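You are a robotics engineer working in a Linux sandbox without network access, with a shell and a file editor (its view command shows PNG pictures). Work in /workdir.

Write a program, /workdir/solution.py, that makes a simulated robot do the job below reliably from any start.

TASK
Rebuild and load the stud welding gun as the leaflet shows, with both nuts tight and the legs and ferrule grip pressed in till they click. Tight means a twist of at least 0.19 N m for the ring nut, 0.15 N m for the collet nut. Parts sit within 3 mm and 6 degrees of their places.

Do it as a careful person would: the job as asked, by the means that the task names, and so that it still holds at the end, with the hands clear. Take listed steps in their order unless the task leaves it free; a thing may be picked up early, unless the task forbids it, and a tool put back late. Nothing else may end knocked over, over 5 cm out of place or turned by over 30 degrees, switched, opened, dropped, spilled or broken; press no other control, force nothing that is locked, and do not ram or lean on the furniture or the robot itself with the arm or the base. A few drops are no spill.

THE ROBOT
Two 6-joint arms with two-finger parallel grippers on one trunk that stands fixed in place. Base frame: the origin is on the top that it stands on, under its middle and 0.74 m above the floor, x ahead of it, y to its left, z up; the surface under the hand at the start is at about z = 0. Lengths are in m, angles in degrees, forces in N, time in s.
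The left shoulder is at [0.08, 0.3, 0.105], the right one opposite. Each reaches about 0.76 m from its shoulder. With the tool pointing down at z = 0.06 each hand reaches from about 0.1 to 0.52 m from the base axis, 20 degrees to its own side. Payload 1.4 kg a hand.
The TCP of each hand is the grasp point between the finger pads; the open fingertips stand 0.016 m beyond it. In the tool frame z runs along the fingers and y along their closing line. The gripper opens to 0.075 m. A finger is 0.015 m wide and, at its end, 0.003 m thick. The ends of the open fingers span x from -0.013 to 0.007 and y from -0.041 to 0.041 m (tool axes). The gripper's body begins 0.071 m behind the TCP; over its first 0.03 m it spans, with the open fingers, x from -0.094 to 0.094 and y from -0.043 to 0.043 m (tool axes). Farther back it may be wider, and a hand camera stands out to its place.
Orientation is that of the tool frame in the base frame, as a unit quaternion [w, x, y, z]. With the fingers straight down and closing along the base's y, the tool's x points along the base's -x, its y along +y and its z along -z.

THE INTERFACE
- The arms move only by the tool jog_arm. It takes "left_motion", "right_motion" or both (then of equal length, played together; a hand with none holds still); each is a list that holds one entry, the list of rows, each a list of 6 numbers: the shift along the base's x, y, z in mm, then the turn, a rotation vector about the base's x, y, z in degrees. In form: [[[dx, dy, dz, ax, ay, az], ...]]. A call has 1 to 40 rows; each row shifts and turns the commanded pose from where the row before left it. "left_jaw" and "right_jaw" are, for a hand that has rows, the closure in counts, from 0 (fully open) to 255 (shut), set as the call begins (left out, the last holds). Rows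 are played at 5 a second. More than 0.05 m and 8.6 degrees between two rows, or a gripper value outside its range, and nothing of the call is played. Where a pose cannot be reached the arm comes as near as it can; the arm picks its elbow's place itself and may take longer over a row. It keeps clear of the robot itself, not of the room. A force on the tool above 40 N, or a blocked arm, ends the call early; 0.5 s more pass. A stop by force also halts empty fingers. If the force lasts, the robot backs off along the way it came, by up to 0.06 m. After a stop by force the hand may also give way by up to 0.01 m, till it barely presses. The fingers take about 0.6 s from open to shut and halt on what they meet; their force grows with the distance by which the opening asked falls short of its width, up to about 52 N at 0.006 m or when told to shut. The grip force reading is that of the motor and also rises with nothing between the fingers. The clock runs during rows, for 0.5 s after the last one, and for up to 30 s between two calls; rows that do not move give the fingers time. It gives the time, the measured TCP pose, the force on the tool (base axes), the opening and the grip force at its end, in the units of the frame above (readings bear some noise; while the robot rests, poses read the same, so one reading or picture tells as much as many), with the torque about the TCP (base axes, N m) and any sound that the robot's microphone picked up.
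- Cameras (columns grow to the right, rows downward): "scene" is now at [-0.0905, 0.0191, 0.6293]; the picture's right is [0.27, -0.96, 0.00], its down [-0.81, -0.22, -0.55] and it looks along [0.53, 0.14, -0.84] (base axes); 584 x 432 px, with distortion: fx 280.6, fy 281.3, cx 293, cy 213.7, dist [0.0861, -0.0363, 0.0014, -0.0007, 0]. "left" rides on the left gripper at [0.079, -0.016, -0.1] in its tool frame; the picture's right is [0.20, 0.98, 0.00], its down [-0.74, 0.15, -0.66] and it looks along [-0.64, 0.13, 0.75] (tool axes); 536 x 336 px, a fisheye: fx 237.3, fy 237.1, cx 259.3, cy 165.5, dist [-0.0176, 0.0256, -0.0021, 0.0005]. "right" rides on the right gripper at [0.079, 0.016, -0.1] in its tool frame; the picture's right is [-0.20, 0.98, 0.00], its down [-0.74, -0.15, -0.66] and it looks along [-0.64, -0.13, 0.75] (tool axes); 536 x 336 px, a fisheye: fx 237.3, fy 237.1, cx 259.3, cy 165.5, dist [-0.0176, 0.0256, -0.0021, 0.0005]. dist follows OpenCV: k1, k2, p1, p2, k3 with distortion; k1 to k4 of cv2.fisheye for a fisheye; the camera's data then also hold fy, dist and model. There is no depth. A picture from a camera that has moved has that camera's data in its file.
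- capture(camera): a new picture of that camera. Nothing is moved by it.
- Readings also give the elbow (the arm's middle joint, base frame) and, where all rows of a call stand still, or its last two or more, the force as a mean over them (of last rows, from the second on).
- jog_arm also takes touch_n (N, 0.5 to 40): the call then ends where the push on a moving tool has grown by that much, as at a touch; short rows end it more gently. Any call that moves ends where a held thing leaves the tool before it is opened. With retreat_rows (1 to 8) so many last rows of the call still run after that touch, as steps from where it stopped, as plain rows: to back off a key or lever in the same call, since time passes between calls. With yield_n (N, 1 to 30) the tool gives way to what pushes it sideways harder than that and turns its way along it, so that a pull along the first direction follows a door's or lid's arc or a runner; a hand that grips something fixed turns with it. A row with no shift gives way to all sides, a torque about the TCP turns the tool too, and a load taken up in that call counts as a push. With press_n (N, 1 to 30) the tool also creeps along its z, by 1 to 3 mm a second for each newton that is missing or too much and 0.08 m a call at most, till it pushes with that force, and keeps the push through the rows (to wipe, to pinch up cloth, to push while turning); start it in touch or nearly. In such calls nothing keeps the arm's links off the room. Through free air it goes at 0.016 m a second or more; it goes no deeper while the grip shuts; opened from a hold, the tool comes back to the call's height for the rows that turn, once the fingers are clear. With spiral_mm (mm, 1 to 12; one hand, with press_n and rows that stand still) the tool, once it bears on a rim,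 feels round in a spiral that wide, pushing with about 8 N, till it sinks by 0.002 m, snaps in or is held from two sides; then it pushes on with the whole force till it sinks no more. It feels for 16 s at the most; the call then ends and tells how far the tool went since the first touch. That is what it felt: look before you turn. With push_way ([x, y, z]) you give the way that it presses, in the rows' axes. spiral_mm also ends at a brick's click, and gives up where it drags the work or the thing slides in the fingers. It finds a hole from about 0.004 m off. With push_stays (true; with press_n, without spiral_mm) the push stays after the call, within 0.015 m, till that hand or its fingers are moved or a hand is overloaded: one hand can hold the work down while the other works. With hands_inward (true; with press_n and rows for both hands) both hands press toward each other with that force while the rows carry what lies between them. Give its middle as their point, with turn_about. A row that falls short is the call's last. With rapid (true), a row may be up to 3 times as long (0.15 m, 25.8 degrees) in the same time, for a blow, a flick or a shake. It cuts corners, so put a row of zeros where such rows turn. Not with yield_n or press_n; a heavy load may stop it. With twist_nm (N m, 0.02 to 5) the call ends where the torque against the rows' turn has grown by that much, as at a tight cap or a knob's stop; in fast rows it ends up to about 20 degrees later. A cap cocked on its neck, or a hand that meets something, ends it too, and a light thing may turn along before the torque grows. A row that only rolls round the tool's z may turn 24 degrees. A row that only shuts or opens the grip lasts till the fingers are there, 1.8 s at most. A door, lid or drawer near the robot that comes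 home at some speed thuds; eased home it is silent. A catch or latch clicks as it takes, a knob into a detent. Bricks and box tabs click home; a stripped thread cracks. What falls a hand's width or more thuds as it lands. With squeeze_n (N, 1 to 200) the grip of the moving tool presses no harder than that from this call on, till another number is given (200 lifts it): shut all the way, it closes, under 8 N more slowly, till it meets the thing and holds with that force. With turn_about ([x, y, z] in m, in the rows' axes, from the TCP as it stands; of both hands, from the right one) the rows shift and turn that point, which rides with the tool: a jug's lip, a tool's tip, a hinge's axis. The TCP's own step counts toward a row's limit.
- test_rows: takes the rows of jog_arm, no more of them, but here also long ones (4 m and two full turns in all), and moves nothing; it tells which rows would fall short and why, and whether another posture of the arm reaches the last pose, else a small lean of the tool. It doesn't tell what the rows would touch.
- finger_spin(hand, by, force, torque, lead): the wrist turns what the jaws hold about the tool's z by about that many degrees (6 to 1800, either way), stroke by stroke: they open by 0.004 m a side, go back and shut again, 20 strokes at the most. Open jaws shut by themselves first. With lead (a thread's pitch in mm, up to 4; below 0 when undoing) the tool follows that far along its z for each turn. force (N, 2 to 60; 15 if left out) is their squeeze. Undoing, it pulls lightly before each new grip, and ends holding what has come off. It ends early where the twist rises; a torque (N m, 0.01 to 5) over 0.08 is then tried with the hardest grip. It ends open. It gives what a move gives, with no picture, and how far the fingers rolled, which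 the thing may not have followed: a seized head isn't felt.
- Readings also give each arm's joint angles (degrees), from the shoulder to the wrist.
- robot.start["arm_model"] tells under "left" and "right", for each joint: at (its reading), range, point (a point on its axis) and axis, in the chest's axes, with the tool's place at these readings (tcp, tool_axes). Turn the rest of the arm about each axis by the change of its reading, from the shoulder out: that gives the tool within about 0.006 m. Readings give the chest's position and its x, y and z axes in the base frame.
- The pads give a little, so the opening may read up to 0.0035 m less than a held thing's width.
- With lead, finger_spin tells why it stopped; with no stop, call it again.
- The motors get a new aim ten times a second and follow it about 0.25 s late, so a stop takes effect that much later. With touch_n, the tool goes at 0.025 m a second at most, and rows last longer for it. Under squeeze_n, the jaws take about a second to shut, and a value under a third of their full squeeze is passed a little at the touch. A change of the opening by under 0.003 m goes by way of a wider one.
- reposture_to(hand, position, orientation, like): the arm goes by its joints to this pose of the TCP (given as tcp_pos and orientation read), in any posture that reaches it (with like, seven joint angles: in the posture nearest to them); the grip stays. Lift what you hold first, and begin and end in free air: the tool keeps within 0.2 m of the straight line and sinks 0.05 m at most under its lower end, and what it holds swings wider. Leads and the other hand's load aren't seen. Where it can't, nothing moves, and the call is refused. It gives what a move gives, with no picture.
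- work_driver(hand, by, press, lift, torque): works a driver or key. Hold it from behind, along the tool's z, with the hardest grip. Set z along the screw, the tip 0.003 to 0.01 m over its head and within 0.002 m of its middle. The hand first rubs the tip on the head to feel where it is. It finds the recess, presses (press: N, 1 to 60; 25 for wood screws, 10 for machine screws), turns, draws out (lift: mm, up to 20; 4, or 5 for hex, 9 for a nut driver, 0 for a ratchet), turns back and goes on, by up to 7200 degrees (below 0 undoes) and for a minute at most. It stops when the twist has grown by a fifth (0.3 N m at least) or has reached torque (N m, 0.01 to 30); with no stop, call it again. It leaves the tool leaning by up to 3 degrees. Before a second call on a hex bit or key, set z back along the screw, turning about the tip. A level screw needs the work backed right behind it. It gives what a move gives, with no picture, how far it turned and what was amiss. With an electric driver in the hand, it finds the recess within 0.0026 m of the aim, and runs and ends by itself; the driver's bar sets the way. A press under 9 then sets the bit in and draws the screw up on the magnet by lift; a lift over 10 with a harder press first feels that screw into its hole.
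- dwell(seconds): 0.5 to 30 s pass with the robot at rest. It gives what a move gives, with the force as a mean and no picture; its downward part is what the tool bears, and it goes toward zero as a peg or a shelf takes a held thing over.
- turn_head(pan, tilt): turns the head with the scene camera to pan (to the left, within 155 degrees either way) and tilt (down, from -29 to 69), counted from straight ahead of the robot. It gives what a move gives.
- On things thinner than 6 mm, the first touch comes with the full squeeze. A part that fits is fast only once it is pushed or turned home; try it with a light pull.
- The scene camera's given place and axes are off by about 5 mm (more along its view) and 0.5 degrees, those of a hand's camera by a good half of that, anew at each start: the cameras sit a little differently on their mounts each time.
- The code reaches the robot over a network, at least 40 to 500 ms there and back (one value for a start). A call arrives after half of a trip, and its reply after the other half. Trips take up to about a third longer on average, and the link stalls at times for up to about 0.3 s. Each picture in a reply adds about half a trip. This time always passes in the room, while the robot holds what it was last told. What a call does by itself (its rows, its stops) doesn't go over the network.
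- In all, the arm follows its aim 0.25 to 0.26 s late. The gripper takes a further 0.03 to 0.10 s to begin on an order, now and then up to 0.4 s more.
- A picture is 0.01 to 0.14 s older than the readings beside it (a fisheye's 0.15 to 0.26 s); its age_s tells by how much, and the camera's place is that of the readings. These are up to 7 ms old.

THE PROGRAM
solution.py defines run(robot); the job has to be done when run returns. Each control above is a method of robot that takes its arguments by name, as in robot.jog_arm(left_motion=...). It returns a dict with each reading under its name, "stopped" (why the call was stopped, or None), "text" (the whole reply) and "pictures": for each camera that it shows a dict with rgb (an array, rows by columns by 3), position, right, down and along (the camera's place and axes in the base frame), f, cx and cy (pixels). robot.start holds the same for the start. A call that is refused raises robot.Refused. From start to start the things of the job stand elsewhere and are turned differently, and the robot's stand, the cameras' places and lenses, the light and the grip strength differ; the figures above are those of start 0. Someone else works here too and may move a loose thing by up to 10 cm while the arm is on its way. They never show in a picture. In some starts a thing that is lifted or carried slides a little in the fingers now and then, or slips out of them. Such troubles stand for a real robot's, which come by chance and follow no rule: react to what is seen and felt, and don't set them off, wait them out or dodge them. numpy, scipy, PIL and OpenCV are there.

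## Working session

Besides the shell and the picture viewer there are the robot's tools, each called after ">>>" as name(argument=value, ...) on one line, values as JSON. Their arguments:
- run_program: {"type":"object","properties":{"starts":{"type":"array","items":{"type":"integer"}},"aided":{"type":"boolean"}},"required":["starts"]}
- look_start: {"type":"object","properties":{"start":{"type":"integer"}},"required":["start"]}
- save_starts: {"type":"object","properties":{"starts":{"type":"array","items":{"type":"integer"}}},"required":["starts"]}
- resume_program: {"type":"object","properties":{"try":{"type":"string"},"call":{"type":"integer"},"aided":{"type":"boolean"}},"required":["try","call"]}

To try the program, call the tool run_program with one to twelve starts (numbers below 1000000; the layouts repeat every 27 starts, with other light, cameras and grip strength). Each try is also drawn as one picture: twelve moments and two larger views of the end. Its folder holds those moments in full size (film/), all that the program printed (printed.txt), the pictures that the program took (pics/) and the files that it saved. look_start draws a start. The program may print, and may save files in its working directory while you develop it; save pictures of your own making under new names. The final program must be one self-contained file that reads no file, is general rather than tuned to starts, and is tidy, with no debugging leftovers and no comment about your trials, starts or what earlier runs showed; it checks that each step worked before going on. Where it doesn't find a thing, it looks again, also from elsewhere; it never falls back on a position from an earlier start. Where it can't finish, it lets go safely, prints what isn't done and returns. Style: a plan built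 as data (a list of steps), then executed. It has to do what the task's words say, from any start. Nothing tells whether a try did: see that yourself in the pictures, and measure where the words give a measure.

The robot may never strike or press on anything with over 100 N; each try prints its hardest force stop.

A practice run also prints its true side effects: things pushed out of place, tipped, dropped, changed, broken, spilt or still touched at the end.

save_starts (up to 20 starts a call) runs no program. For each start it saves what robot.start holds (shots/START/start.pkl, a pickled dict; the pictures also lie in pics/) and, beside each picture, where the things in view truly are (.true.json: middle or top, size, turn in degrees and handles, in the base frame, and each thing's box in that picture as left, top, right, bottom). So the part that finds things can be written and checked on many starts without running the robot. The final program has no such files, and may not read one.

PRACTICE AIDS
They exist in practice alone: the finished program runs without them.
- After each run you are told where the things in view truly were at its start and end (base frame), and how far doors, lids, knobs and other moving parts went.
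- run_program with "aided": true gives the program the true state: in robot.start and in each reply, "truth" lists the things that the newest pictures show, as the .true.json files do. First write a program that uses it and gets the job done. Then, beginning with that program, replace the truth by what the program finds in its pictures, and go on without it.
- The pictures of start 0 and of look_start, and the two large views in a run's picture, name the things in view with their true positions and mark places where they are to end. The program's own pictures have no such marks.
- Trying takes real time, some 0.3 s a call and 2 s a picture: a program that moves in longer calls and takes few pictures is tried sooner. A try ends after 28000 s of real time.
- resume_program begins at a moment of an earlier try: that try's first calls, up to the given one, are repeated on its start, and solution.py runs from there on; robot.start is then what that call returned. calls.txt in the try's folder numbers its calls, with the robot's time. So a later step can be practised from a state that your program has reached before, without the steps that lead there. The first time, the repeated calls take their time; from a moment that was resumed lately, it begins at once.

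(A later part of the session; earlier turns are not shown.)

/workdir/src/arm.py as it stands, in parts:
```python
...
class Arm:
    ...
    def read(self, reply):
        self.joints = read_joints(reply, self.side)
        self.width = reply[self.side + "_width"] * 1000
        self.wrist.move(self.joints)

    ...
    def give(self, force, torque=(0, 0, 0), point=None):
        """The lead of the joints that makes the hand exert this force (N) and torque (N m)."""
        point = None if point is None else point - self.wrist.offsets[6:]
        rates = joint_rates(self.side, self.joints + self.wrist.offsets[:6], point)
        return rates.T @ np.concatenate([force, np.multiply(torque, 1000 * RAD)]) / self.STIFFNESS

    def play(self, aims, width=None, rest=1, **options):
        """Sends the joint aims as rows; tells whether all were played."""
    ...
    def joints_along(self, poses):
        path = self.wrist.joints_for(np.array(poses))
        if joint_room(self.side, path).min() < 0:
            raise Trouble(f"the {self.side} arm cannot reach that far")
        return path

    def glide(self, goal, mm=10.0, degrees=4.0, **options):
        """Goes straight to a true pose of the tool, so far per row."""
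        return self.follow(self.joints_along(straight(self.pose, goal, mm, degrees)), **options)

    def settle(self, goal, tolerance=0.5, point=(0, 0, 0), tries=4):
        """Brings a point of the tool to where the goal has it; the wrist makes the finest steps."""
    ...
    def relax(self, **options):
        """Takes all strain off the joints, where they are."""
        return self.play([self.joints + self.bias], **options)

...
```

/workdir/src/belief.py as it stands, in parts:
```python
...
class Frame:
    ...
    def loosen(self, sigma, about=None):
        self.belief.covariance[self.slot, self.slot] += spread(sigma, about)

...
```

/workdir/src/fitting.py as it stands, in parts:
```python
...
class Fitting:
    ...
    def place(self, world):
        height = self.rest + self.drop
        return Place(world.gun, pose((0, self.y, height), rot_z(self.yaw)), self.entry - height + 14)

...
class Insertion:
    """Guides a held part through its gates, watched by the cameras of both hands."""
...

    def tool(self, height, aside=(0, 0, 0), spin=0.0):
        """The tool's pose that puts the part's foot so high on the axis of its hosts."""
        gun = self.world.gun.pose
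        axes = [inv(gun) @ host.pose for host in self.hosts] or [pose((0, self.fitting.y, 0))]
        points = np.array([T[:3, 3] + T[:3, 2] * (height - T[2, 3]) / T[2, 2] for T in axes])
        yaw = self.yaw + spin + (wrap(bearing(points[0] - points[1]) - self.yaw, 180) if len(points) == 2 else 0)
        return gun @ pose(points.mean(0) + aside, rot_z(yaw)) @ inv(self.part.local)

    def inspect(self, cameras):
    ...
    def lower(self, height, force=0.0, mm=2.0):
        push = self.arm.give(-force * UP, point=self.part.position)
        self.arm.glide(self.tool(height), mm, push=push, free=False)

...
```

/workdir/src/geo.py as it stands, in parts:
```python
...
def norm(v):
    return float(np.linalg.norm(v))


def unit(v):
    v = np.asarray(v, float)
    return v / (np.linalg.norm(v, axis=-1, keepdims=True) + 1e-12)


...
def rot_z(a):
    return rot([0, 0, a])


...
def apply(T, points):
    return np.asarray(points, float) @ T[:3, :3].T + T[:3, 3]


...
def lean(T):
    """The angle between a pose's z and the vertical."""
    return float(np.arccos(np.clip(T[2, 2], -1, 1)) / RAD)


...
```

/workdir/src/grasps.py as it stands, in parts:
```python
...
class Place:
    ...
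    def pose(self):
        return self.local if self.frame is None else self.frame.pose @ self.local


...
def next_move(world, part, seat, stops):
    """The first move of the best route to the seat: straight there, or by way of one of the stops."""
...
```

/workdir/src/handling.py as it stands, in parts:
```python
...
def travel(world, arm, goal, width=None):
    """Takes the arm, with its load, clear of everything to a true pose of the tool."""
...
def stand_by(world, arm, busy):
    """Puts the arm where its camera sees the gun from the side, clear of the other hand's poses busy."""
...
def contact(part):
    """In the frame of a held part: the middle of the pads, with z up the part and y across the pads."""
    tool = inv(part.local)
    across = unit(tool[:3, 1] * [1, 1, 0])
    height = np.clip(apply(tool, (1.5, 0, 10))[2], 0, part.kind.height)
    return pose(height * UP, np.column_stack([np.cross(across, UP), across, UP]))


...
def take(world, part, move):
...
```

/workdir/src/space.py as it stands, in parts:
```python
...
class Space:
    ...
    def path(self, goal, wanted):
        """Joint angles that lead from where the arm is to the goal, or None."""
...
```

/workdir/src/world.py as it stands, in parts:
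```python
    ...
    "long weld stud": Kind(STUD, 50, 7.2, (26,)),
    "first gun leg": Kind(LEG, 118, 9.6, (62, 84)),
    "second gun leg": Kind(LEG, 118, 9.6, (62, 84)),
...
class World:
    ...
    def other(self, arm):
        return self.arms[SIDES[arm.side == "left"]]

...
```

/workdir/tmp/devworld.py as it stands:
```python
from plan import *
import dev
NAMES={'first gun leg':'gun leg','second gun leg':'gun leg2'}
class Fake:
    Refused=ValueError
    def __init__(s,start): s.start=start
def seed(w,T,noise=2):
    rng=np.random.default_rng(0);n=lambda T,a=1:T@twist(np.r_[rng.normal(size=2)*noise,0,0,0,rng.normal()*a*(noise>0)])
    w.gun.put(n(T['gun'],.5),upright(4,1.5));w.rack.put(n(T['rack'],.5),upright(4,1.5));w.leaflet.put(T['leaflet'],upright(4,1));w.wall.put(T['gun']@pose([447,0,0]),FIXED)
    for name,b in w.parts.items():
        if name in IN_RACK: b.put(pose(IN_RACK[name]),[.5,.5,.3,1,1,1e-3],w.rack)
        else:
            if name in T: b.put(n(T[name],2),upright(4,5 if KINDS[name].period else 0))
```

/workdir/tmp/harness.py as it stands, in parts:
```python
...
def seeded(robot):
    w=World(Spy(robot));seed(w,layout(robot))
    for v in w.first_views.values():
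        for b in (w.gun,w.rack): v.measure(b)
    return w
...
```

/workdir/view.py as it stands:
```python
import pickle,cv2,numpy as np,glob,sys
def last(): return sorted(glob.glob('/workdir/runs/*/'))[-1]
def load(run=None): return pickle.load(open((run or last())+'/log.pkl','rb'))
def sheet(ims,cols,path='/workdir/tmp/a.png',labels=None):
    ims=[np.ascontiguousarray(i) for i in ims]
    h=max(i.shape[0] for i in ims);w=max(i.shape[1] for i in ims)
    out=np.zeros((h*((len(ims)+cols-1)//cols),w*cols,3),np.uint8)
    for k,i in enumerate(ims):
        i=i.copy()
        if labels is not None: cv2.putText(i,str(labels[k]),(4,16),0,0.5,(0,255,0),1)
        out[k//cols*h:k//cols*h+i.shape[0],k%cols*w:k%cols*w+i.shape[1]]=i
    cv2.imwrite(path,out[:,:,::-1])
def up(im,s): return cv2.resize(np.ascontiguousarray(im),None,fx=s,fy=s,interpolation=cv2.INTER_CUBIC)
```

>>> run_program(starts=[1,6,25], aided=true)

```text
start 1: the program ran to its end; ended at 330 s after 178 calls; force stops 0; side effects: sg leg1 is still touched; picture: runs/026_start1/film.png
truly, at the start (base frame, m): plunge spring middle [0.352, 0.196, 0.011], turned -159.0 degrees; gun piston middle [0.43, 0.287, 0.029], turned -28.0 degrees; dust bellows middle [0.241, 0.336, 0.011], turned 68.0 degrees; stud collet middle [0.418, 0.124, 0.019], turned 62.0 degrees; long weld stud middle [0.38, -0.245, 0.029], turned -90.0 degrees; foot plate middle [0.155, -0.067, 0.006], turned -107.0 degrees; ceramic ferrule middle [0.522, -0.233, 0.008], turned 116.0 degrees; ring nut middle [0.158, 0.154, 0.008], turned 108.0 degrees; collet nut middle [0.224, 0.183, 0.008], turned -36.0 degrees; gun leg middle [0.38, -0.295, 0.063], turned -90.0 degrees; gun leg middle [0.38, -0.345, 0.063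], turned -90.0 degrees; ferrule grip middle [0.293, -0.1, 0.01], turned -161.0 degrees; leaflet middle [0.606, 0.314, 0.133], turned -76.0 degrees
truly, at the end (base frame, m): plunge spring middle [0.352, 0.196, 0.011], turned -159.0 degrees; gun piston middle [0.43, 0.287, 0.029], turned -28.0 degrees; dust bellows middle [0.241, 0.336, 0.011], turned 68.0 degrees; stud collet middle [0.418, 0.124, 0.019], turned 62.0 degrees; long weld stud middle [0.38, -0.245, 0.029], turned -90.0 degrees; foot plate middle [0.155, -0.067, 0.006], turned -107.0 degrees; ceramic ferrule middle [0.522, -0.233, 0.008], turned 116.0 degrees; ring nut middle [0.158, 0.154, 0.008], turned 108.0 degrees; collet nut middle [0.224, 0.183, 0.008], turned -36.0 degrees; gun leg middle [0.38, -0.295, 0.063], turned -90.0 degrees; gun leg middle [0.328, -0.045, 0.15], turned -60.0 degrees; ferrule grip middle [0.293, -0.1, 0.01], turned -161.0 degrees; leaflet middle [0.606, 0.314, 0.133], turned -76.0 degrees
right 20.010133587506665
none 0 before [0.05 0.18] 0.2 h 113.9 [0.3  0.91] 1.0 -> h 113.9 [0.3  0.91] t 0.0
none 0.5 before [-0.   -0.22] 0.2 h 114.0 [0.6  0.52] 0.8 -> h 114.0 [0.6  0.52] t 0.0
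none 0.5 before [-0.23 -0.79] 0.8 h 114.2 [-1.3   0.77] 1.5 -> h 114.2 [-1.3   0.77] t 0.0
none 0.8 before [-0.34 -0.2 ] 0.4 h 113.9 [-1.12  0.26] 1.1 -> h 113.9 [-1.12  0.26] t 0.0
none 0.8 before [-0.45 -1.35] 1.4 h 114.0 [ 0.48 -0.08] 0.5 -> h 114.0 [ 0.48 -0.08] t 0.0
none 1.2 before [-0.03  1.32] 1.3 h 115.1 [1.72 0.95] 2.0 -> h 115.1 [1.72 0.95] t 0.0
none 1.2 before [-0.27 -0.48] 0.5 h 114.3 [-0.86 -0.14] 0.9 -> h 114.3 [-0.86 -0.14] t 0.0
w2/1.5 0.8 before [ 0.48 -0.32] 0.6 h 113.9 [-0.79 -0.41] 0.9 -> h 113.7 [-0.7  -0.91] t 3.7
w2/1.5 1.5 before [-0.44  1.43] 1.5 h 114.2 [0.85 1.13] 1.4 -> h 113.8 [-0.77  1.38] t 3.6
w2/1.5 2.5 before [-0.21 -2.39] 2.4 h 114.0 [-0.25 -2.48] 2.5 -> h 113.5 [ 0.51 -0.44] t 3.6
w2/1.5 3.5 before [2.03 2.04] 2.9 h 114.3 [3.73 2.19] 4.3 -> h 114.1 [2.63 1.7 ] t 3.7
w2/3 0.8 before [-0.85  0.21] 0.9 h 113.5 [-0.6   0.77] 1.0 -> h 113.1 [-1.55 -6.28] t 3.6
w2/3 1.5 before [ 1.94 -1.89] 2.7 h 114.0 [ 1.83 -0.23] 1.8 -> h 113.4 [-1.26 -4.79] t 3.6
w2/3 2.5 before [1.14 1.5 ] 1.9 h 113.9 [1.48 2.28] 2.7 -> h 113.2 [-4.12 -1.6 ] t 3.6
w2/3 3.5 before [-2.03 -1.69] 2.6 h 113.9 [-3.29 -3.77] 5.0 -> h 113.7 [-4.54 -7.62] t 3.7
w4/3 0.8 before [ 1.1  -0.35] 1.2 h 113.7 [-0.15 -0.36] 0.4 -> h 113.4 [ 2.38 -3.63] t 3.6
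w4/3 1.5 before [-1.07 -0.5 ] 1.2 h 114.1 [-0.93  1.24] 1.6 -> h 109.2 [-4.59 -0.54] t 3.7
w4/3 2.5 before [ 0.04 -2.48] 2.5 h 114.5 [ 0.92 -2.94] 3.1 -> h 110.7 [-2.3  -0.41] t 3.7
w4/3 3.5 before [1.4  2.92] 3.2 h 115.3 [2.47 3.29] 4.1 -> h 113.1 [-1.74 -3.81] t 3.6
  ! 162 pictures  {'the right tool went since the first touch': [0.0019, -0.0048, -0.0002]}
spiral 0.8 before [-0.73 -0.41] 0.8 h 113.7 [-0.38 -1.37] 1.4 -> h 113.5 [ 3.27 -2.11] t 17.8
  ! 170 pictures  {'the right tool went since the first touch': [0.0011, -0.0029, -0.0002]}
spiral 1.5 before [-6.63 -9.49] 11.6 h 114.1 [-7.23 -7.57] 10.5 -> h 114.2 [-4.36 -7.87] t 17.1
  ! 178 pictures stopped in row 3 (right hand): it sank and bears again, or is held from two sides; the commanded pose is now the measured one {'the right tool went since the first touch': [0.0045, 0.0046, -0.0241]}
spiral 2.5 before [-5.01  0.51] 5.0 h 114.5 [-4.39  0.25] 4.4 -> h 90.8 [1.92 0.51] t 11.2
real 217 s cpu 7 s

start 6: the program ran to its end; ended at 318 s after 194 calls; force stops 0; side effects: sg leg1 is still touched; picture: runs/026_start6/film.png
truly, at the start (base frame, m): plunge spring middle [0.35, 0.269, 0.011], turned 132.0 degrees; gun piston middle [0.306, 0.285, 0.029], turned -148.0 degrees; dust bellows middle [0.191, 0.169, 0.011], turned -109.0 degrees; stud collet middle [0.248, -0.117, 0.019], turned -8.0 degrees; long weld stud middle [0.38, -0.145, 0.029], turned -90.0 degrees; foot plate middle [0.476, -0.176, 0.006], turned -127.0 degrees; ceramic ferrule middle [0.331, -0.252, 0.008], turned 65.0 degrees; ring nut middle [0.171, 0.037, 0.008], turned 31.0 degrees; collet nut middle [0.254, 0.239, 0.008], turned 78.0 degrees; gun leg middle [0.38, -0.195, 0.063], turned -90.0 degrees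; gun leg middle [0.38, -0.245, 0.063], turned -90.0 degrees; ferrule grip middle [0.257, -0.071, 0.01], turned -126.0 degrees; leaflet middle [0.61, 0.311, 0.133], turned -98.0 degrees
truly, at the end (base frame, m): plunge spring middle [0.35, 0.269, 0.011], turned 132.0 degrees; gun piston middle [0.306, 0.285, 0.029], turned -148.0 degrees; dust bellows middle [0.191, 0.169, 0.011], turned -109.0 degrees; stud collet middle [0.248, -0.117, 0.019], turned -8.0 degrees; long weld stud middle [0.38, -0.145, 0.029], turned -90.0 degrees; foot plate middle [0.476, -0.176, 0.006], turned -127.0 degrees; ceramic ferrule middle [0.331, -0.252, 0.008], turned 65.0 degrees; ring nut middle [0.171, 0.037, 0.008], turned 31.0 degrees; collet nut middle [0.254, 0.239, 0.008], turned 78.0 degrees; gun leg middle [0.38, -0.195, 0.063], turned -90.0 degrees; gun leg middle [0.326, 0.05, 0.174], turned -48.0 degrees; ferrule grip middle [0.257, -0.071, 0.01], turned -126.0 degrees; leaflet middle [0.61, 0.311, 0.133], turned -98.0 degrees
right 29.999023309181887
none 0 before [ 0.55 -0.61] 0.8 h 114.3 [-0.17  0.37] 0.4 -> h 114.3 [-0.17  0.37] t 0.0
none 0.5 before [0.22 0.28] 0.4 h 111.6 [-0.92 -1.03] 1.4 -> h 111.6 [-0.92 -1.03] t 0.0
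none 0.5 before [ 0.21 -0.59] 0.6 h 108.6 [-0.58  0.33] 0.7 -> h 108.6 [-0.58  0.33] t 0.0
none 0.8 before [0.15 0.11] 0.2 h 115.9 [0.34 0.81] 0.9 -> h 115.9 [0.34 0.81] t 0.0
none 0.8 before [ 0.13 -0.98] 1.0 h 115.8 [ 1.97 -0.73] 2.1 -> h 115.8 [ 1.97 -0.73] t 0.0
none 1.2 before [1.4 1.2] 1.8 h 115.9 [0.25 0.9 ] 0.9 -> h 115.9 [0.25 0.9 ] t 0.0
none 1.2 before [-0.5  -0.33] 0.6 h 110.9 [-1.47 -0.83] 1.7 -> h 110.9 [-1.47 -0.83] t 0.0
w2/1.5 0.8 before [0.54 0.19] 0.6 h 115.6 [-0.4   0.28] 0.5 -> h 115.2 [-0.76 -0.46] t 3.4
w2/1.5 1.5 before [-0.01  1.66] 1.7 h 116.1 [0.43 0.96] 1.1 -> h 115.2 [-0.1   1.14] t 3.4
w2/1.5 2.5 before [-0.8 -2.5] 2.6 h 113.9 [-0.7  -1.15] 1.4 -> h 113.3 [-1.42 -0.27] t 3.4
w2/1.5 3.5 before [3.22 2.33] 4.0 h 115.8 [3.79 2.19] 4.4 -> h 115.2 [3.78 1.63] t 3.4
w2/3 0.8 before [-0.    0.63] 0.6 h 114.7 [ 0.92 -0.23] 1.0 -> h 114.3 [-0.32 -1.89] t 3.4
w2/3 1.5 before [ 1.15 -1.81] 2.1 h 115.5 [ 1.39 -1.39] 2.0 -> h 114.9 [-1.49 -4.84] t 3.4
w2/3 2.5 before [0.29 2.65] 2.7 h 115.8 [0.96 1.87] 2.1 -> h 115.4 [6.55 4.53] t 3.4
w2/3 3.5 before [-1.49 -2.18] 2.6 h 115.4 [-1.4  -2.01] 2.4 -> h 114.9 [-1.52 -3.95] t 3.5
w4/3 0.8 before [ 1.38 -0.48] 1.5 h 115.3 [1.61 0.32] 1.6 -> h 108.5 [-5.12 -2.26] t 3.4
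w4/3 1.5 before [-0.51  1.23] 1.3 h 113.2 [0.32 0.34] 0.5 -> h 112.2 [-2.23 -2.  ] t 3.4
w4/3 2.5 before [-0.83 -2.83] 2.9 h 115.6 [-0.25 -2.62] 2.6 -> h 105.9 [-5.27 -0.63] t 3.4
w4/3 3.5 before [2.97 2.73] 4.0 h 115.8 [4.33 3.31] 5.4 -> h 114.9 [2.8  3.81] t 3.4
  ! 167 pictures  {'the right tool went since the first touch': [0.0034, 0.0019, -0.0019]}
spiral 0.8 before [-1.2   0.89] 1.5 h 115.5 [0.57 0.25] 0.6 -> h 113.1 [12.95  2.6 ] t 17.2
  ! 175 pictures  {'the right tool went since the first touch': [0.0002, -0.0022, 0.0002]}
spiral 1.5 before [10.88 -3.3 ] 11.4 h 114.9 [ 9.7  -3.32] 10.3 -> h 115.2 [ 5.21 -4.41] t 16.8
  ! 183 pictures  {'the right tool went since the first touch': [0.0012, -0.0018, -0.0001]}
spiral 2.5 before [-8.82 -5.72] 10.5 h 115.0 [-9.49 -3.38] 10.1 -> h 114.9 [-7.88 -5.11] t 16.8
  ! 191 pictures  {'the right tool went since the first touch': [0.0018, -0.0016, -0.0002]}
spiral 3.5 before [-7.68 -3.05] 8.3 h 115.4 [-7.64 -4.14] 8.7 -> h 115.3 [-4.27 -4.83] t 16.8
real 244 s cpu 7 s

start 25: the program ran to its end; ended at 354 s after 190 calls; force stops 0; side effects: sg leg1 is still touched; picture: runs/026_start25/film.png
truly, at the start (base frame, m): plunge spring middle [0.178, 0.034, 0.011], turned -83.0 degrees; gun piston middle [0.331, 0.173, 0.029], turned 167.0 degrees; dust bellows middle [0.339, 0.432, 0.011], turned -79.0 degrees; stud collet middle [0.42, -0.212, 0.019], turned 170.0 degrees; long weld stud middle [0.33, -0.195, 0.029], turned -90.0 degrees; foot plate middle [0.185, -0.226, 0.006], turned -39.0 degrees; ceramic ferrule middle [0.004, -0.188, 0.008], turned -159.0 degrees; ring nut middle [0.393, 0.088, 0.008], turned 114.0 degrees; collet nut middle [0.279, 0.237, 0.008], turned 22.0 degrees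; gun leg middle [0.33, -0.245, 0.063], turned -90.0 degrees; gun leg middle [0.33, -0.295, 0.063], turned -90.0 degrees; ferrule grip middle [0.403, -0.016, 0.01], turned 1.0 degrees; leaflet middle [0.483, 0.388, 0.133], turned -91.0 degrees
truly, at the end (base frame, m): plunge spring middle [0.178, 0.034, 0.011], turned -83.0 degrees; gun piston middle [0.331, 0.173, 0.029], turned 167.0 degrees; dust bellows middle [0.339, 0.432, 0.011], turned -79.0 degrees; stud collet middle [0.42, -0.212, 0.019], turned 170.0 degrees; long weld stud middle [0.33, -0.195, 0.029], turned -90.0 degrees; foot plate middle [0.185, -0.226, 0.006], turned -39.0 degrees; ceramic ferrule middle [0.004, -0.188, 0.008], turned -159.0 degrees; ring nut middle [0.393, 0.088, 0.008], turned 114.0 degrees; collet nut middle [0.279, 0.237, 0.008], turned 22.0 degrees; gun leg middle [0.33, -0.245, 0.063], turned -90.0 degrees; gun leg middle [0.279, -0.004, 0.175], turned -49.0 degrees; ferrule grip middle [0.403, -0.016, 0.01], turned 1.0 degrees; leaflet middle [0.483, 0.388, 0.133], turned -91.0 degrees
right 20.007546710085673
none 0 before [-0.74  0.93] 1.2 h 112.1 [-0.49 -0.98] 1.1 -> h 112.1 [-0.49 -0.98] t 0.0
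none 0.5 before [-1.06  0.12] 1.1 h 111.4 [-0.43 -1.12] 1.2 -> h 111.4 [-0.43 -1.12] t 0.0
none 0.5 before [-0.21 -0.12] 0.2 h 111.5 [-0.82  0.22] 0.9 -> h 111.5 [-0.82  0.22] t 0.0
none 0.8 before [-1.64  0.74] 1.8 h 110.4 [0.03 0.99] 1.0 -> h 110.4 [0.03 0.99] t 0.0
none 0.8 before [-0.35  0.85] 0.9 h 116.3 [ 1.72 -0.24] 1.7 -> h 116.3 [ 1.72 -0.24] t 0.0
none 1.2 before [1.11 0.75] 1.3 h 116.1 [0.98 1.41] 1.7 -> h 116.1 [0.98 1.41] t 0.0
none 1.2 before [-1.72 -0.74] 1.9 h 110.3 [-0.74  0.34] 0.8 -> h 110.3 [-0.74  0.34] t 0.0
w2/1.5 0.8 before [0.43 0.65] 0.8 h 116.1 [ 2.35 -0.02] 2.4 -> h 115.6 [0.24 0.99] t 3.7
w2/1.5 1.5 before [0.83 2.03] 2.2 h 115.6 [-0.23  1.44] 1.5 -> h 113.0 [-2.26  0.62] t 3.7
w2/1.5 2.5 before [-0.84 -3.27] 3.4 h 115.9 [-0.17 -2.91] 2.9 -> h 115.6 [-0.84 -2.03] t 4.3
w2/1.5 3.5 before [3.15 1.56] 3.5 h 115.6 [4.06 2.18] 4.6 -> h 115.7 [0.1  1.53] t 4.0
w2/3 0.8 before [-0.28  0.88] 0.9 h 113.2 [-1.59  0.46] 1.7 -> h 111.7 [-2.13 -0.14] t 4.5
w2/3 1.5 before [ 1.42 -0.41] 1.5 h 115.9 [ 1.21 -0.43] 1.3 -> h 115.8 [ 2.09 -0.59] t 3.7
w2/3 2.5 before [-0.13  1.52] 1.5 h 115.7 [0.14 3.52] 3.5 -> h 115.6 [5.67 2.2 ] t 3.8
w2/3 3.5 before [-2.8  -1.27] 3.1 h 116.0 [-2.21 -2.17] 3.1 -> h 115.7 [-2.56 -1.42] t 3.7
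w4/3 0.8 before [ 1.1  -0.08] 1.1 h 115.6 [ 1.36 -0.61] 1.5 -> h 108.7 [-2.21 -0.38] t 4.2
w4/3 1.5 before [-1.1   1.48] 1.8 h 115.4 [-1.7   0.11] 1.7 -> h 114.2 [-4.55  1.09] t 4.3
w4/3 2.5 before [-1.82 -2.47] 3.1 h 115.8 [-0.87 -3.37] 3.5 -> h 108.5 [-1.34  0.79] t 3.7
w4/3 3.5 before [2.51 2.14] 3.3 h 115.2 [4.51 2.41] 5.1 -> h 114.8 [1.03 0.77] t 4.6
  ! 165 pictures  {'the right tool went since the first touch': [0.0018, -0.0018, -0.0003]}
spiral 0.8 before [-2.51  0.12] 2.5 h 114.6 [-0.65  0.07] 0.7 -> h 114.0 [2.03 0.27] t 17.5
  ! 173 pictures  {'the right tool went since the first touch': [0.0036, -0.0006, -0.0002]}
spiral 1.5 before [ 0.56 -5.59] 5.6 h 115.5 [ 0.82 -5.59] 5.6 -> h 114.9 [ 4.7  -5.84] t 17.5
spiral 2.5 before [-0.6  -3.31] 3.4 h 107.0 [-0.99  1.02] 1.4 -> h 107.0 [-0.99  1.02] t 0.0
spiral 3.5 before [-0.93 -2.02] 2.2 h 110.1 [-0.84 -1.06] 1.4 -> h 110.1 [-0.84 -1.06] t 0.0
real 241 s cpu 7 s
```

```bash
cd /workdir; cat > tmp/cmp.py <<'E'
from dev import *
L=load(glob.glob('/workdir/runs/%s*'%sys.argv[1])[0]);name=sys.argv[2];H={'leg':118}
for i,r in enumerate(L):
    for k in r['poses']:
        if name in k and r['truth'] and r['parents'][k] in ('left','right'):
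            T=r['poses'][k];ts=[t for t in r['truth'] if t['name'] in k]
            if not ts: continue
            from world import KINDS
            c=apply(T,[0,0,KINDS[k].height/2]);t=min(ts,key=lambda t:norm(np.array(t['centre'])*1000-c))
            g=r['poses']['gun body']
            print(i,r['cam'],r['call'],'belief centre',c.round(1),'gun',g[:3,3].round(1),'true',np.array(t['centre'])*1000,'err',(c-np.array(t['centre'])*1000).round(1),'lean %.1f'%lean(T),t['tilt'],' '.join('%s:%.2f'%(f[0].split()[-1][:6],f[1]) for f in r['fits']))
E
./py tmp/cmp.py 026_start25 leg | head -24; ./py tmp/show.py 026_start25 6:12
```

```text
6 right 11 belief centre [ 327.3 -293.6   91.8] gun [279.4  51.4  -0. ] true [ 329. -295.   92.] err [-1.7  1.4 -0.2] lean 0.0 0 finger:0.27 rack:0.76 body:0.68 leg:0.58
7 right 13 belief centre [275.3   0.  182.6] gun [279.4  51.7   0. ] true [276.   0. 182.] err [-0.7  0.   0.6] lean 1.4 1 finger:0.30 body:0.63 leg:0.68
8 left 14 belief centre [274.8  -0.1 182.7] gun [278.6  51.1   0.1] true [276.   0. 182.] err [-1.2 -0.1  0.7] lean 1.3 1 finger:0.73 body:0.76 rack:0.54 leg:0.89
9 right 16 belief centre [277.6   5.  175.7] gun [278.5  50.9   0.1] true [279.   5. 175.] err [-1.4 -0.   0.7] lean 0.3 0 finger:0.29 body:0.62 leg:0.64
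10 left 17 belief centre [277.6   5.  175.8] gun [278.5  50.8   0.1] true [279.   5. 175.] err [-1.4  0.   0.8] lean 0.3 0 finger:0.73 body:0.76 rack:0.63 leg:0.74
11 right 24 belief centre [278.6   3.7 180.7] gun [278.5  50.8   0.1] true [280.   4. 180.] err [-1.4 -0.3  0.7] lean 0.0 0 finger:0.27 body:0.64 leg:0.63
12 right 31 belief centre [278.4   3.8 180.4] gun [278.5  50.8   0.1] true [280.   4. 180.] err [-1.6 -0.2  0.4] lean 0.2 0 finger:0.27 body:0.64 leg:0.63
13 right 38 belief centre [279.1   4.6 179.5] gun [278.5  50.8   0.1] true [280.   4. 179.] err [-0.9  0.6  0.5] lean 0.1 0 finger:0.27 body:0.64 leg:0.63
14 right 45 belief centre [278.6   4.5 177.6] gun [278.6  50.8   0.1] true [280.   4. 177.] err [-1.4  0.5  0.6] lean 0.3 0 finger:0.28 body:0.63 leg:0.65
15 right 52 belief centre [279.9   4.7 179.6] gun [278.5  50.8   0.1] true [281.   4. 178.] err [-1.1  0.7  1.6] lean 0.2 1 finger:0.27 body:0.63 leg:0.63
16 right 59 belief centre [278.6   4.7 180.8] gun [278.5  50.8   0.1] true [279.   4. 179.] err [-0.4  0.7  1.8] lean 0.3 1 finger:0.28 body:0.63 leg:0.65
17 right 66 belief centre [279.3   4.6 180.1] gun [278.5  50.8   0.1] true [280.   4. 179.] err [-0.7  0.6  1.1] lean 0.2 2 finger:0.27 body:0.62 leg:0.64
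18 right 74 belief centre [279.4   4.9 181.8] gun [278.5  50.8   0.1] true [280.   4. 181.] err [-0.6  0.9  0.8] lean 0.3 2 finger:0.28 body:0.64 leg:0.66
19 right 82 belief centre [279.1   4.8 180.6] gun [278.5  50.8   0.1] true [280.   4. 179.] err [-0.9  0.8  1.6] lean 0.1 2 finger:0.28 body:0.62 leg:0.66
20 right 90 belief centre [278.1   4.2 180. ] gun [278.5  50.8   0.1] true [279.   3. 178.] err [-0.9  1.2  2. ] lean 0.3 2 finger:0.28 body:0.63 leg:0.66
21 right 98 belief centre [278.2   5.1 179.6] gun [278.5  50.8   0.1] true [279.   4. 179.] err [-0.8  1.1  0.6] lean 0.4 2 finger:0.28 body:0.63 leg:0.65
22 right 106 belief centre [279.3   5.6 179.4] gun [278.5  50.8   0.1] true [280.   5. 179.] err [-0.7  0.6  0.4] lean 0.2 2 finger:0.28 body:0.62 leg:0.65
23 right 114 belief centre [280.    4.7 178.2] gun [278.5  50.8   0.1] true [281.   4. 177.] err [-1.   0.7  1.2] lean 0.3 2 finger:0.27 body:0.63 leg:0.63
24 right 122 belief centre [277.9   7.1 178.4] gun [278.5  50.8   0.1] true [278.   6. 178.] err [-0.1  1.1  0.4] lean 0.4 2 finger:0.27 body:0.63 leg:0.64
25 right 130 belief centre [280.6   4.2 178.9] gun [278.5  50.8   0.1] true [281.   3. 178.] err [-0.4  1.2  0.9] lean 0.2 2 finger:0.28 body:0.64 leg:0.62
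26 right 138 belief centre [278.9   4.2 179. ] gun [278.5  50.8   0.1] true [280.   3. 178.] err [-1.1  1.2  1. ] lean 0.2 2 finger:0.27 body:0.63 leg:0.65
27 right 146 belief centre [278.    4.3 179.3] gun [278.5  50.8   0.1] true [278.   3. 179.] err [-0.   1.3  0.3] lean 0.4 1 finger:0.27 body:0.62 leg:0.66
28 right 154 belief centre [280.    3.8 177.1] gun [278.5  50.8   0.1] true [281.   3. 177.] err [-1.   0.8  0.1] lean 0.4 1 finger:0.28 body:0.63 leg:0.63
29 right 160 belief centre [277.9   4.5 177.3] gun [278.5  50.8   0.1] true [278.   4. 177.] err [-0.1  0.5  0.3] lean 0.6 1 finger:0.28 body:0.62 leg:0.59
```

View /workdir/tmp/a.png

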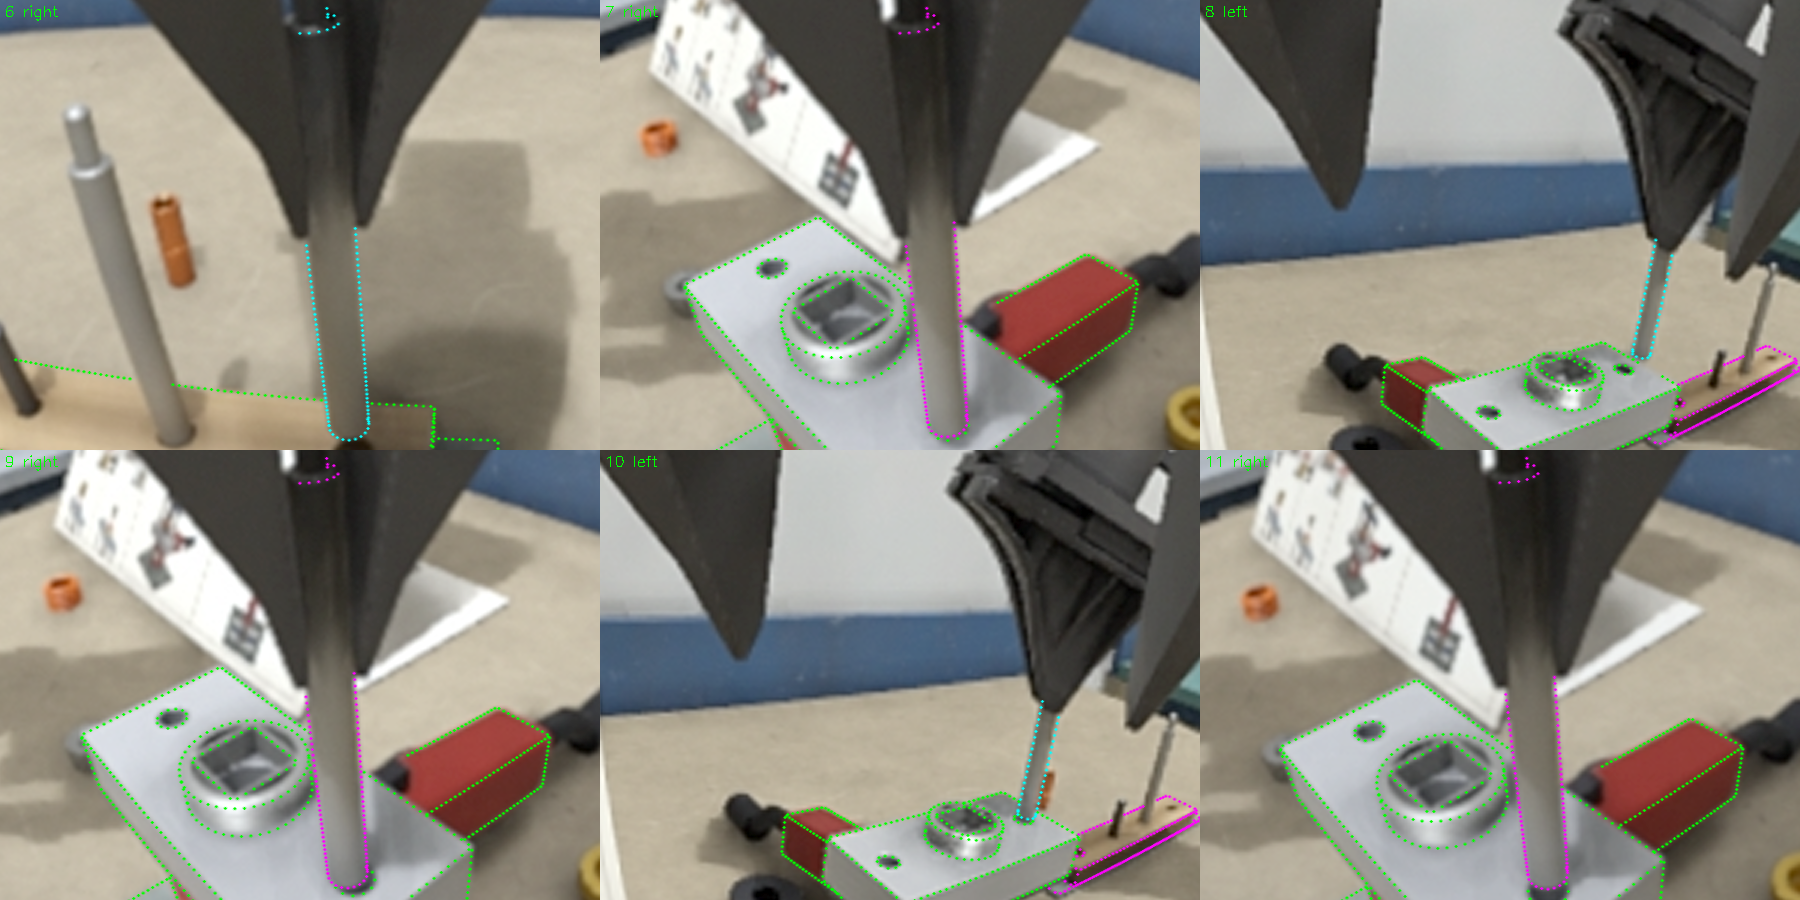

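```bash
cd /workdir; cat > tmp/fr2.py <<'E'
from dev import *
import matplotlib
E
./py -c "import matplotlib" 2>&1 | tail -1; cat > tmp/fr2.py <<'E'
from dev import *
M=pickle.load(open(glob.glob('/workdir/runs/%s*'%sys.argv[1])[0]+'/moves.pkl','rb'))
for m in M[:int(sys.argv[2])]:
    if m['side']!='right': continue
    print(m['call'],'F' if m['free'] else 'c',len(m['path']),'want',(m['path'][-1]-m['q0']).round(2),'miss',(m['q1']-m['path'][-1]).round(2),'lead',(m['a1']-m['q1']).round(2))
E
./py tmp/fr2.py 026_start1 45
```

```text
ModuleNotFoundError: No module named 'matplotlib'
2 F 7 want [-10.33 -21.76  19.03 -16.13   7.98  18.67] miss [-0.18  0.01 -0.22  0.48 -0.18  0.03] lead [-0.16 -0.59  0.8  -0.86  0.48  0.37]
4 F 4 want [ 0.24 -0.18  4.55 -4.75  0.35  0.34] miss [ 0.11  0.05  0.27 -0.48  0.22  0.07] lead [ 0.28 -0.21  0.43 -0.16  0.18  0.31]
5 F 15 want [ -0.11   0.62  12.22 -12.68  -0.22  -0.07] miss [-0.44 -0.35  0.72 -0.26  0.2   0.08] lead [ 0.21  0.92 -0.17 -0.12 -0.51 -0.25]
7 F 1 want [ 0.36  0.5  -0.5  -0.13 -0.27  0.  ] miss [ 0.04 -0.11  0.41 -0.15 -0.08 -0.01] lead [ 0.29  0.88 -1.15 -0.09 -0.34 -0.03]
8 F 1 want [ 0.    0.   -0.41  0.16  0.01  0.  ] miss [-0.13 -0.03 -0.07  0.08  0.08  0.  ] lead [ 0.14  0.21 -0.9   0.4  -0.14 -0.04]
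10 F 6 want [-0.   -0.75 -6.06  6.81  0.    0.  ] miss [-0.15  0.27 -0.46  0.26  0.08  0.01] lead [ 0.16 -0.74 -0.47  0.18 -0.14 -0.05]
12 F 19 want [ 52.36  14.22 -39.72  26.06  -7.55 -20.93] miss [-0.14 -0.18  0.49  0.15 -0.04  0.03] lead [ 0.44 -0.44 -0.24  0.14 -0.34 -0.45]
15 F 4 want [-0.26 -2.6   5.85 -5.8   0.53  0.33] miss [-0.02  0.26 -0.12 -0.02  0.08 -0.03] lead [-0.22 -0.79  0.1  -0.26  0.18  0.37]
18 F 5 want [ 0.   -4.29  6.48 -5.89 -0.16  0.  ] miss [ 0.02 -0.1   0.21  0.08 -0.18  0.01] lead [ 0.06 -0.56 -0.16 -0.34 -0.19 -0.05]
19 F 1 want [ 0.    0.   -0.22 -0.05  0.15  0.  ] miss [ 0.05  0.12 -0.23  0.19  0.27 -0.11] lead [ 0.03 -0.04 -0.59 -0.29 -0.01  0.07]
20 F 1 want [ 0.    0.    0.23 -0.18 -0.37  0.  ] miss [ 0.   -0.05  0.14 -0.12  0.07  0.1 ] lead [ 0.07  0.13 -0.14 -0.19 -0.42 -0.14]
21 c 4 want [ 0.2  -0.38  1.92 -1.5  -0.37 -0.08] miss [ 0.15 -0.29 -0.22  0.09 -0.01  0.07] lead [ 0.24 -0.32  0.14 -0.33 -0.37 -0.27]
23 c 3 want [-0.18  0.91 -2.65  2.19  0.03  0.02] miss [-0.12  0.58 -0.21  0.45 -0.03 -0.12] lead [-0.11  0.18 -0.52 -0.22 -0.1   0.1 ]
25 F 2 want [ 0.   -1.51  2.12 -2.11 -0.16  0.  ] miss [ 0.19  0.2   0.   -0.07 -0.25 -0.1 ] lead [-0.11 -0.81 -0.08 -0.17 -0.14  0.06]
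26 F 1 want [ 0.   -0.19  0.    0.07 -0.06  0.  ] miss [-0.13 -0.19  0.05  0.17  0.15  0.  ] lead [ 0.21 -0.53 -0.46 -0.06 -0.25 -0.04]
27 F 1 want [ 0.    0.19  0.   -0.2   0.05  0.  ] miss [-0.02  0.34 -0.01 -0.02  0.09  0.09] lead [ 0.09  0.43 -0.4  -0.18 -0.11 -0.13]
28 c 3 want [-0.09 -0.76  1.98 -1.54  0.11  0.06] miss [-0.03 -0.6   0.2  -0.35  0.18 -0.16] lead [-0.06 -0.1  -0.28  0.16 -0.04  0.22]
30 c 3 want [ 0.1   1.28 -3.19  2.67 -0.22  0.1 ] miss [ 0.06  0.57 -0.25  0.06 -0.2   0.2 ] lead [ 0.24  0.01 -0.48  0.19 -0.05  0.05]
32 F 4 want [ 0.   -4.07  5.92 -5.65  0.04  0.  ] miss [ 0.13  0.01 -0.11 -0.   -0.03 -0.1 ] lead [-0.05 -0.71  0.03 -0.19  0.01  0.06]
33 F 1 want [ 0.   0.   0.   0.1 -0.2  0. ] miss [ 0.08  0.05 -0.05  0.11 -0.01  0.  ] lead [-0.   -0.12 -0.31  0.08 -0.24 -0.04]
34 F 1 want [ 0.    0.    0.   -0.06 -0.11  0.  ] miss [-0.19 -0.02 -0.01  0.17  0.11 -0.  ] lead [ 0.27 -0.05 -0.36 -0.2  -0.31 -0.04]
35 c 4 want [ 0.15 -0.4   2.09 -1.85 -0.06 -0.03] miss [ 0.17 -0.34 -0.32  0.55 -0.03  0.02] lead [ 0.21 -0.37  0.3  -0.74 -0.06 -0.08]
37 c 3 want [-0.14  0.74 -2.26  1.54  0.05 -0.02] miss [-0.1  -0.21  0.61 -0.2  -0.12  0.01] lead [-0.13  0.78 -1.32  0.46  0.1  -0.05]
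39 F 3 want [ 0.    3.1  -4.36  4.34  0.41  0.  ] miss [ 0.08  0.16  0.09  0.11 -0.32  0.  ] lead [-0.    0.41 -0.79  0.14  0.48 -0.04]
40 F 1 want [ 0.   -0.15  0.   -0.16  0.21  0.  ] miss [ 0.04  0.04  0.04 -0.08 -0.13  0.01] lead [ 0.03 -0.79 -0.44 -0.13  0.47 -0.05]
41 F 1 want [ 0.    0.   -0.15  0.17  0.07  0.  ] miss [-0.06  0.01  0.16 -0.17 -0.05 -0.01] lead [ 0.13 -0.16 -0.91  0.38  0.29 -0.03]
42 c 3 want [-0.   -0.47  1.87 -1.44  0.11 -0.12] miss [ 0.01 -0.16 -0.44  0.42 -0.    0.02] lead [ 0.06 -0.61  0.36 -0.55  0.35 -0.45]
44 c 3 want [-0.27  0.91 -2.58  1.86  0.23  0.05] miss [-0.03 -0.31  0.56 -0.38  0.07  0.05] lead [-0.2   0.79 -1.4   0.69  0.33 -0.01]
46 F 4 want [ 0.   -3.32  5.27 -5.29 -0.29  0.  ] miss [ 0.01  0.09 -0.1   0.37  0.19 -0.1 ] lead [ 0.07 -0.86  0.01 -0.5  -0.32  0.06]
47 F 1 want [ 0.    0.    0.   -0.28 -0.23  0.  ] miss [-0.02  0.01  0.01  0.19  0.22  0.  ] lead [ 0.1  -0.19 -0.43 -0.52 -0.46 -0.04]
48 F 1 want [ 0.    0.    0.   -0.19 -0.19  0.  ] miss [-0.17  0.06 -0.03  0.19  0.2   0.1 ] lead [ 0.25 -0.25 -0.39 -0.63 -0.56 -0.14]
49 c 3 want [ 0.31 -0.52  2.03 -1.82 -0.34  0.08] miss [ 0.08  0.13 -0.82  0.62  0.03  0.02] lead [ 0.31 -0.95  0.79 -1.16 -0.5   0.12]
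51 c 3 want [ 0.22  0.26 -1.74  1.46 -0.18 -0.04] miss [-0.04 -0.06  0.31 -0.4   0.02  0.03] lead [ 0.42  0.51 -1.12  0.51 -0.48 -0.13]
53 F 2 want [ 0.31  2.   -2.51  2.69  0.23  0.  ] miss [ 0.08 -0.17  0.51 -0.4   0.16  0.1 ] lead [ 0.31  0.63 -1.33  0.52  0.09 -0.14]
54 F 1 want [ 0.    0.18 -0.52  0.41 -0.25  0.  ] miss [-0.11 -0.09  0.4  -0.42  0.05  0.  ] lead [ 0.16  0.64 -1.5   0.76 -0.55 -0.04]
55 F 1 want [ 0.    0.   -0.41  0.42  0.12  0.  ] miss [-0.01 -0.06  0.18 -0.08  0.08  0.  ] lead [ 0.05 -0.02 -1.5   0.65  0.06 -0.04]
56 c 4 want [ 0.05 -0.24  1.81 -1.5  -0.27 -0.39] miss [ 0.04  0.01 -0.87  0.46 -0.13  0.19] lead [ 0.06 -0.76  0.56 -0.78 -0.4  -0.62]
58 c 2 want [-0.14  0.33 -1.38  1.38  0.09 -0.03] miss [-0.02  0.18 -0.45  0.08 -0.12  0.13] lead [-0.23  0.42 -0.96  0.53  0.1  -0.19]
60 F 1 want [-0.29  0.    0.55  0.19  0.24  0.  ] miss [-0.19 -0.06 -0.26  0.25  0.17 -0.  ] lead [-0.07 -0.02 -0.04  0.36 -0.02 -0.04]
61 F 1 want [ 0.    0.17  0.26 -0.23  0.11  0.  ] miss [ 0.11  0.1  -0.22  0.02 -0.2  -0.1 ] lead [ 0.01  0.5   0.06 -0.4   0.19  0.06]
62 F 1 want [ 0.    0.    0.22 -0.01  0.01  0.  ] miss [-0.   -0.05 -0.19  0.   -0.01  0.  ] lead [ 0.12 -0.07  0.15  0.04 -0.24 -0.04]
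63 c 4 want [ 0.09 -0.45  2.19 -1.61 -0.08  0.11] miss [ 0.07 -0.09 -0.6   0.43  0.01  0.08] lead [ 0.2  -0.69  0.67 -0.82 -0.42  0.21]
65 c 2 want [-0.02  0.93 -2.51  1.86 -0.04 -0.13] miss [-0.04 -0.1  -0.09  0.09  0.02  0.04] lead [ 0.15  0.64 -1.16  0.38 -0.32 -0.47]
67 F 1 want [ 0.    0.24  0.41 -0.38  0.22  0.  ] miss [-0.06 -0.1   0.17 -0.07  0.1   0.09] lead [ 0.18  0.64 -0.1  -0.31 -0.05 -0.13]
```

```bash
cd /workdir; sed -i 's/Kind(LEG, 118, 9.6, (62, 84))/Kind(LEG, 118, 9.6, (36, 62, 84))/' src/world.py; python3 - <<'E'
import re
p='/workdir/src/fitting.py';s=open(p).read()
s=s.replace("def tool(self, height, aside=(0, 0, 0), spin=0.0):","def tool(self, height, aside=(0, 0, 0), tilt=(0, 0, 0)):")
s=s.replace("yaw = self.yaw + spin + (","yaw = self.yaw + (")
s=s.replace("rot_z(yaw)) @ inv(self.part.local)","rot(tilt) @ rot_z(yaw)) @ inv(self.part.local)")
open(p,'w').write(s)
E
cat > solution.py <<'E'
import sys
sys.path[:0]=['/workdir/tmp']
from harness import *
def slant(I,gate,err,theta,e,down,drag,sign=1):
    arm=I.arm;G=I.world.gun.pose;u=sign*unit((inv(G)@arm.pose)[:3,1]*[1,1,0]);tilt=np.cross(UP,u)*theta;up=4.9*np.sin(theta*RAD)
    arm.glide(I.tool(gate+4,err-e*u,tilt),3,3);arm.settle(I.tool(gate+4,err-e*u,tilt),0.8,I.part.local[:3,3],2)
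    arm.glide(I.tool(gate-1,err-e*u,tilt),2,free=False);h1=I.height;F=np.column_stack([np.cross(u,UP),u]).T;m1=F@(apply(inv(G),I.part.position)-[0,I.fitting.y,0])
    q=arm.joints_along([I.tool(gate-1,err,tilt)])[0];p=I.part.position
    arm.play([q+arm.bias+arm.give(G[:3,:3]@(u*drag*t-down*UP),point=p) for t in np.linspace(0,1,7)])
    h2=I.height;m2=F@(apply(inv(G),I.part.position)-[0,I.fitting.y,0])
    arm.glide(I.tool(gate-6,(F.T@m2)*.7),2,2,push=arm.give(-2*UP,point=p),free=False)
    print('theta',theta,'e',e,'F',down,drag,'err',F@err,'| touch %.1f'%h1,m1,'| drag %.1f'%h2,m2,'| up %.1f'%I.height,'IN' if I.height<gate-3 else '--')
@guarded
def run(robot):
    w=seeded(robot);step=PLAN[10];part=w.parts[step.name]
    move=next_move(w,part,step.place(w),lambda:[]);stand_by(w,w.other(move.arm),[move.tool,move.end]);take(w,part,move);print(move.arm.side,lean(inv(pose(R=DOWN))@move.tool),contact(part)[2,3])
    I=Insertion(w,part,step);arm=I.arm;both=arm.side,w.other(arm).side;g=114
    travel(w,arm,I.tool(g+16));I.inspect(both);arm.glide(I.tool(g+6),3);I.inspect(both)
    k=0
    for mode in ((8,2,3,2.5),(5,2,3,2.5),(8,2,1.5,1.5),(5,1.5,2,1.5)):
      for off in (0,1,1.5,2):
        k+=1;slant(I,g,rot_z(k*137)@[off,0,0],*mode,sign=(-1)**k)
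        if I.height<95: return
        arm.relax();I.lower(g+8,mm=3);part.loosen([0.4, 0.05, 0.4, 0.1, 2, 0.7], contact(part));I.inspect(both)
E
```

```text
(no output)
```

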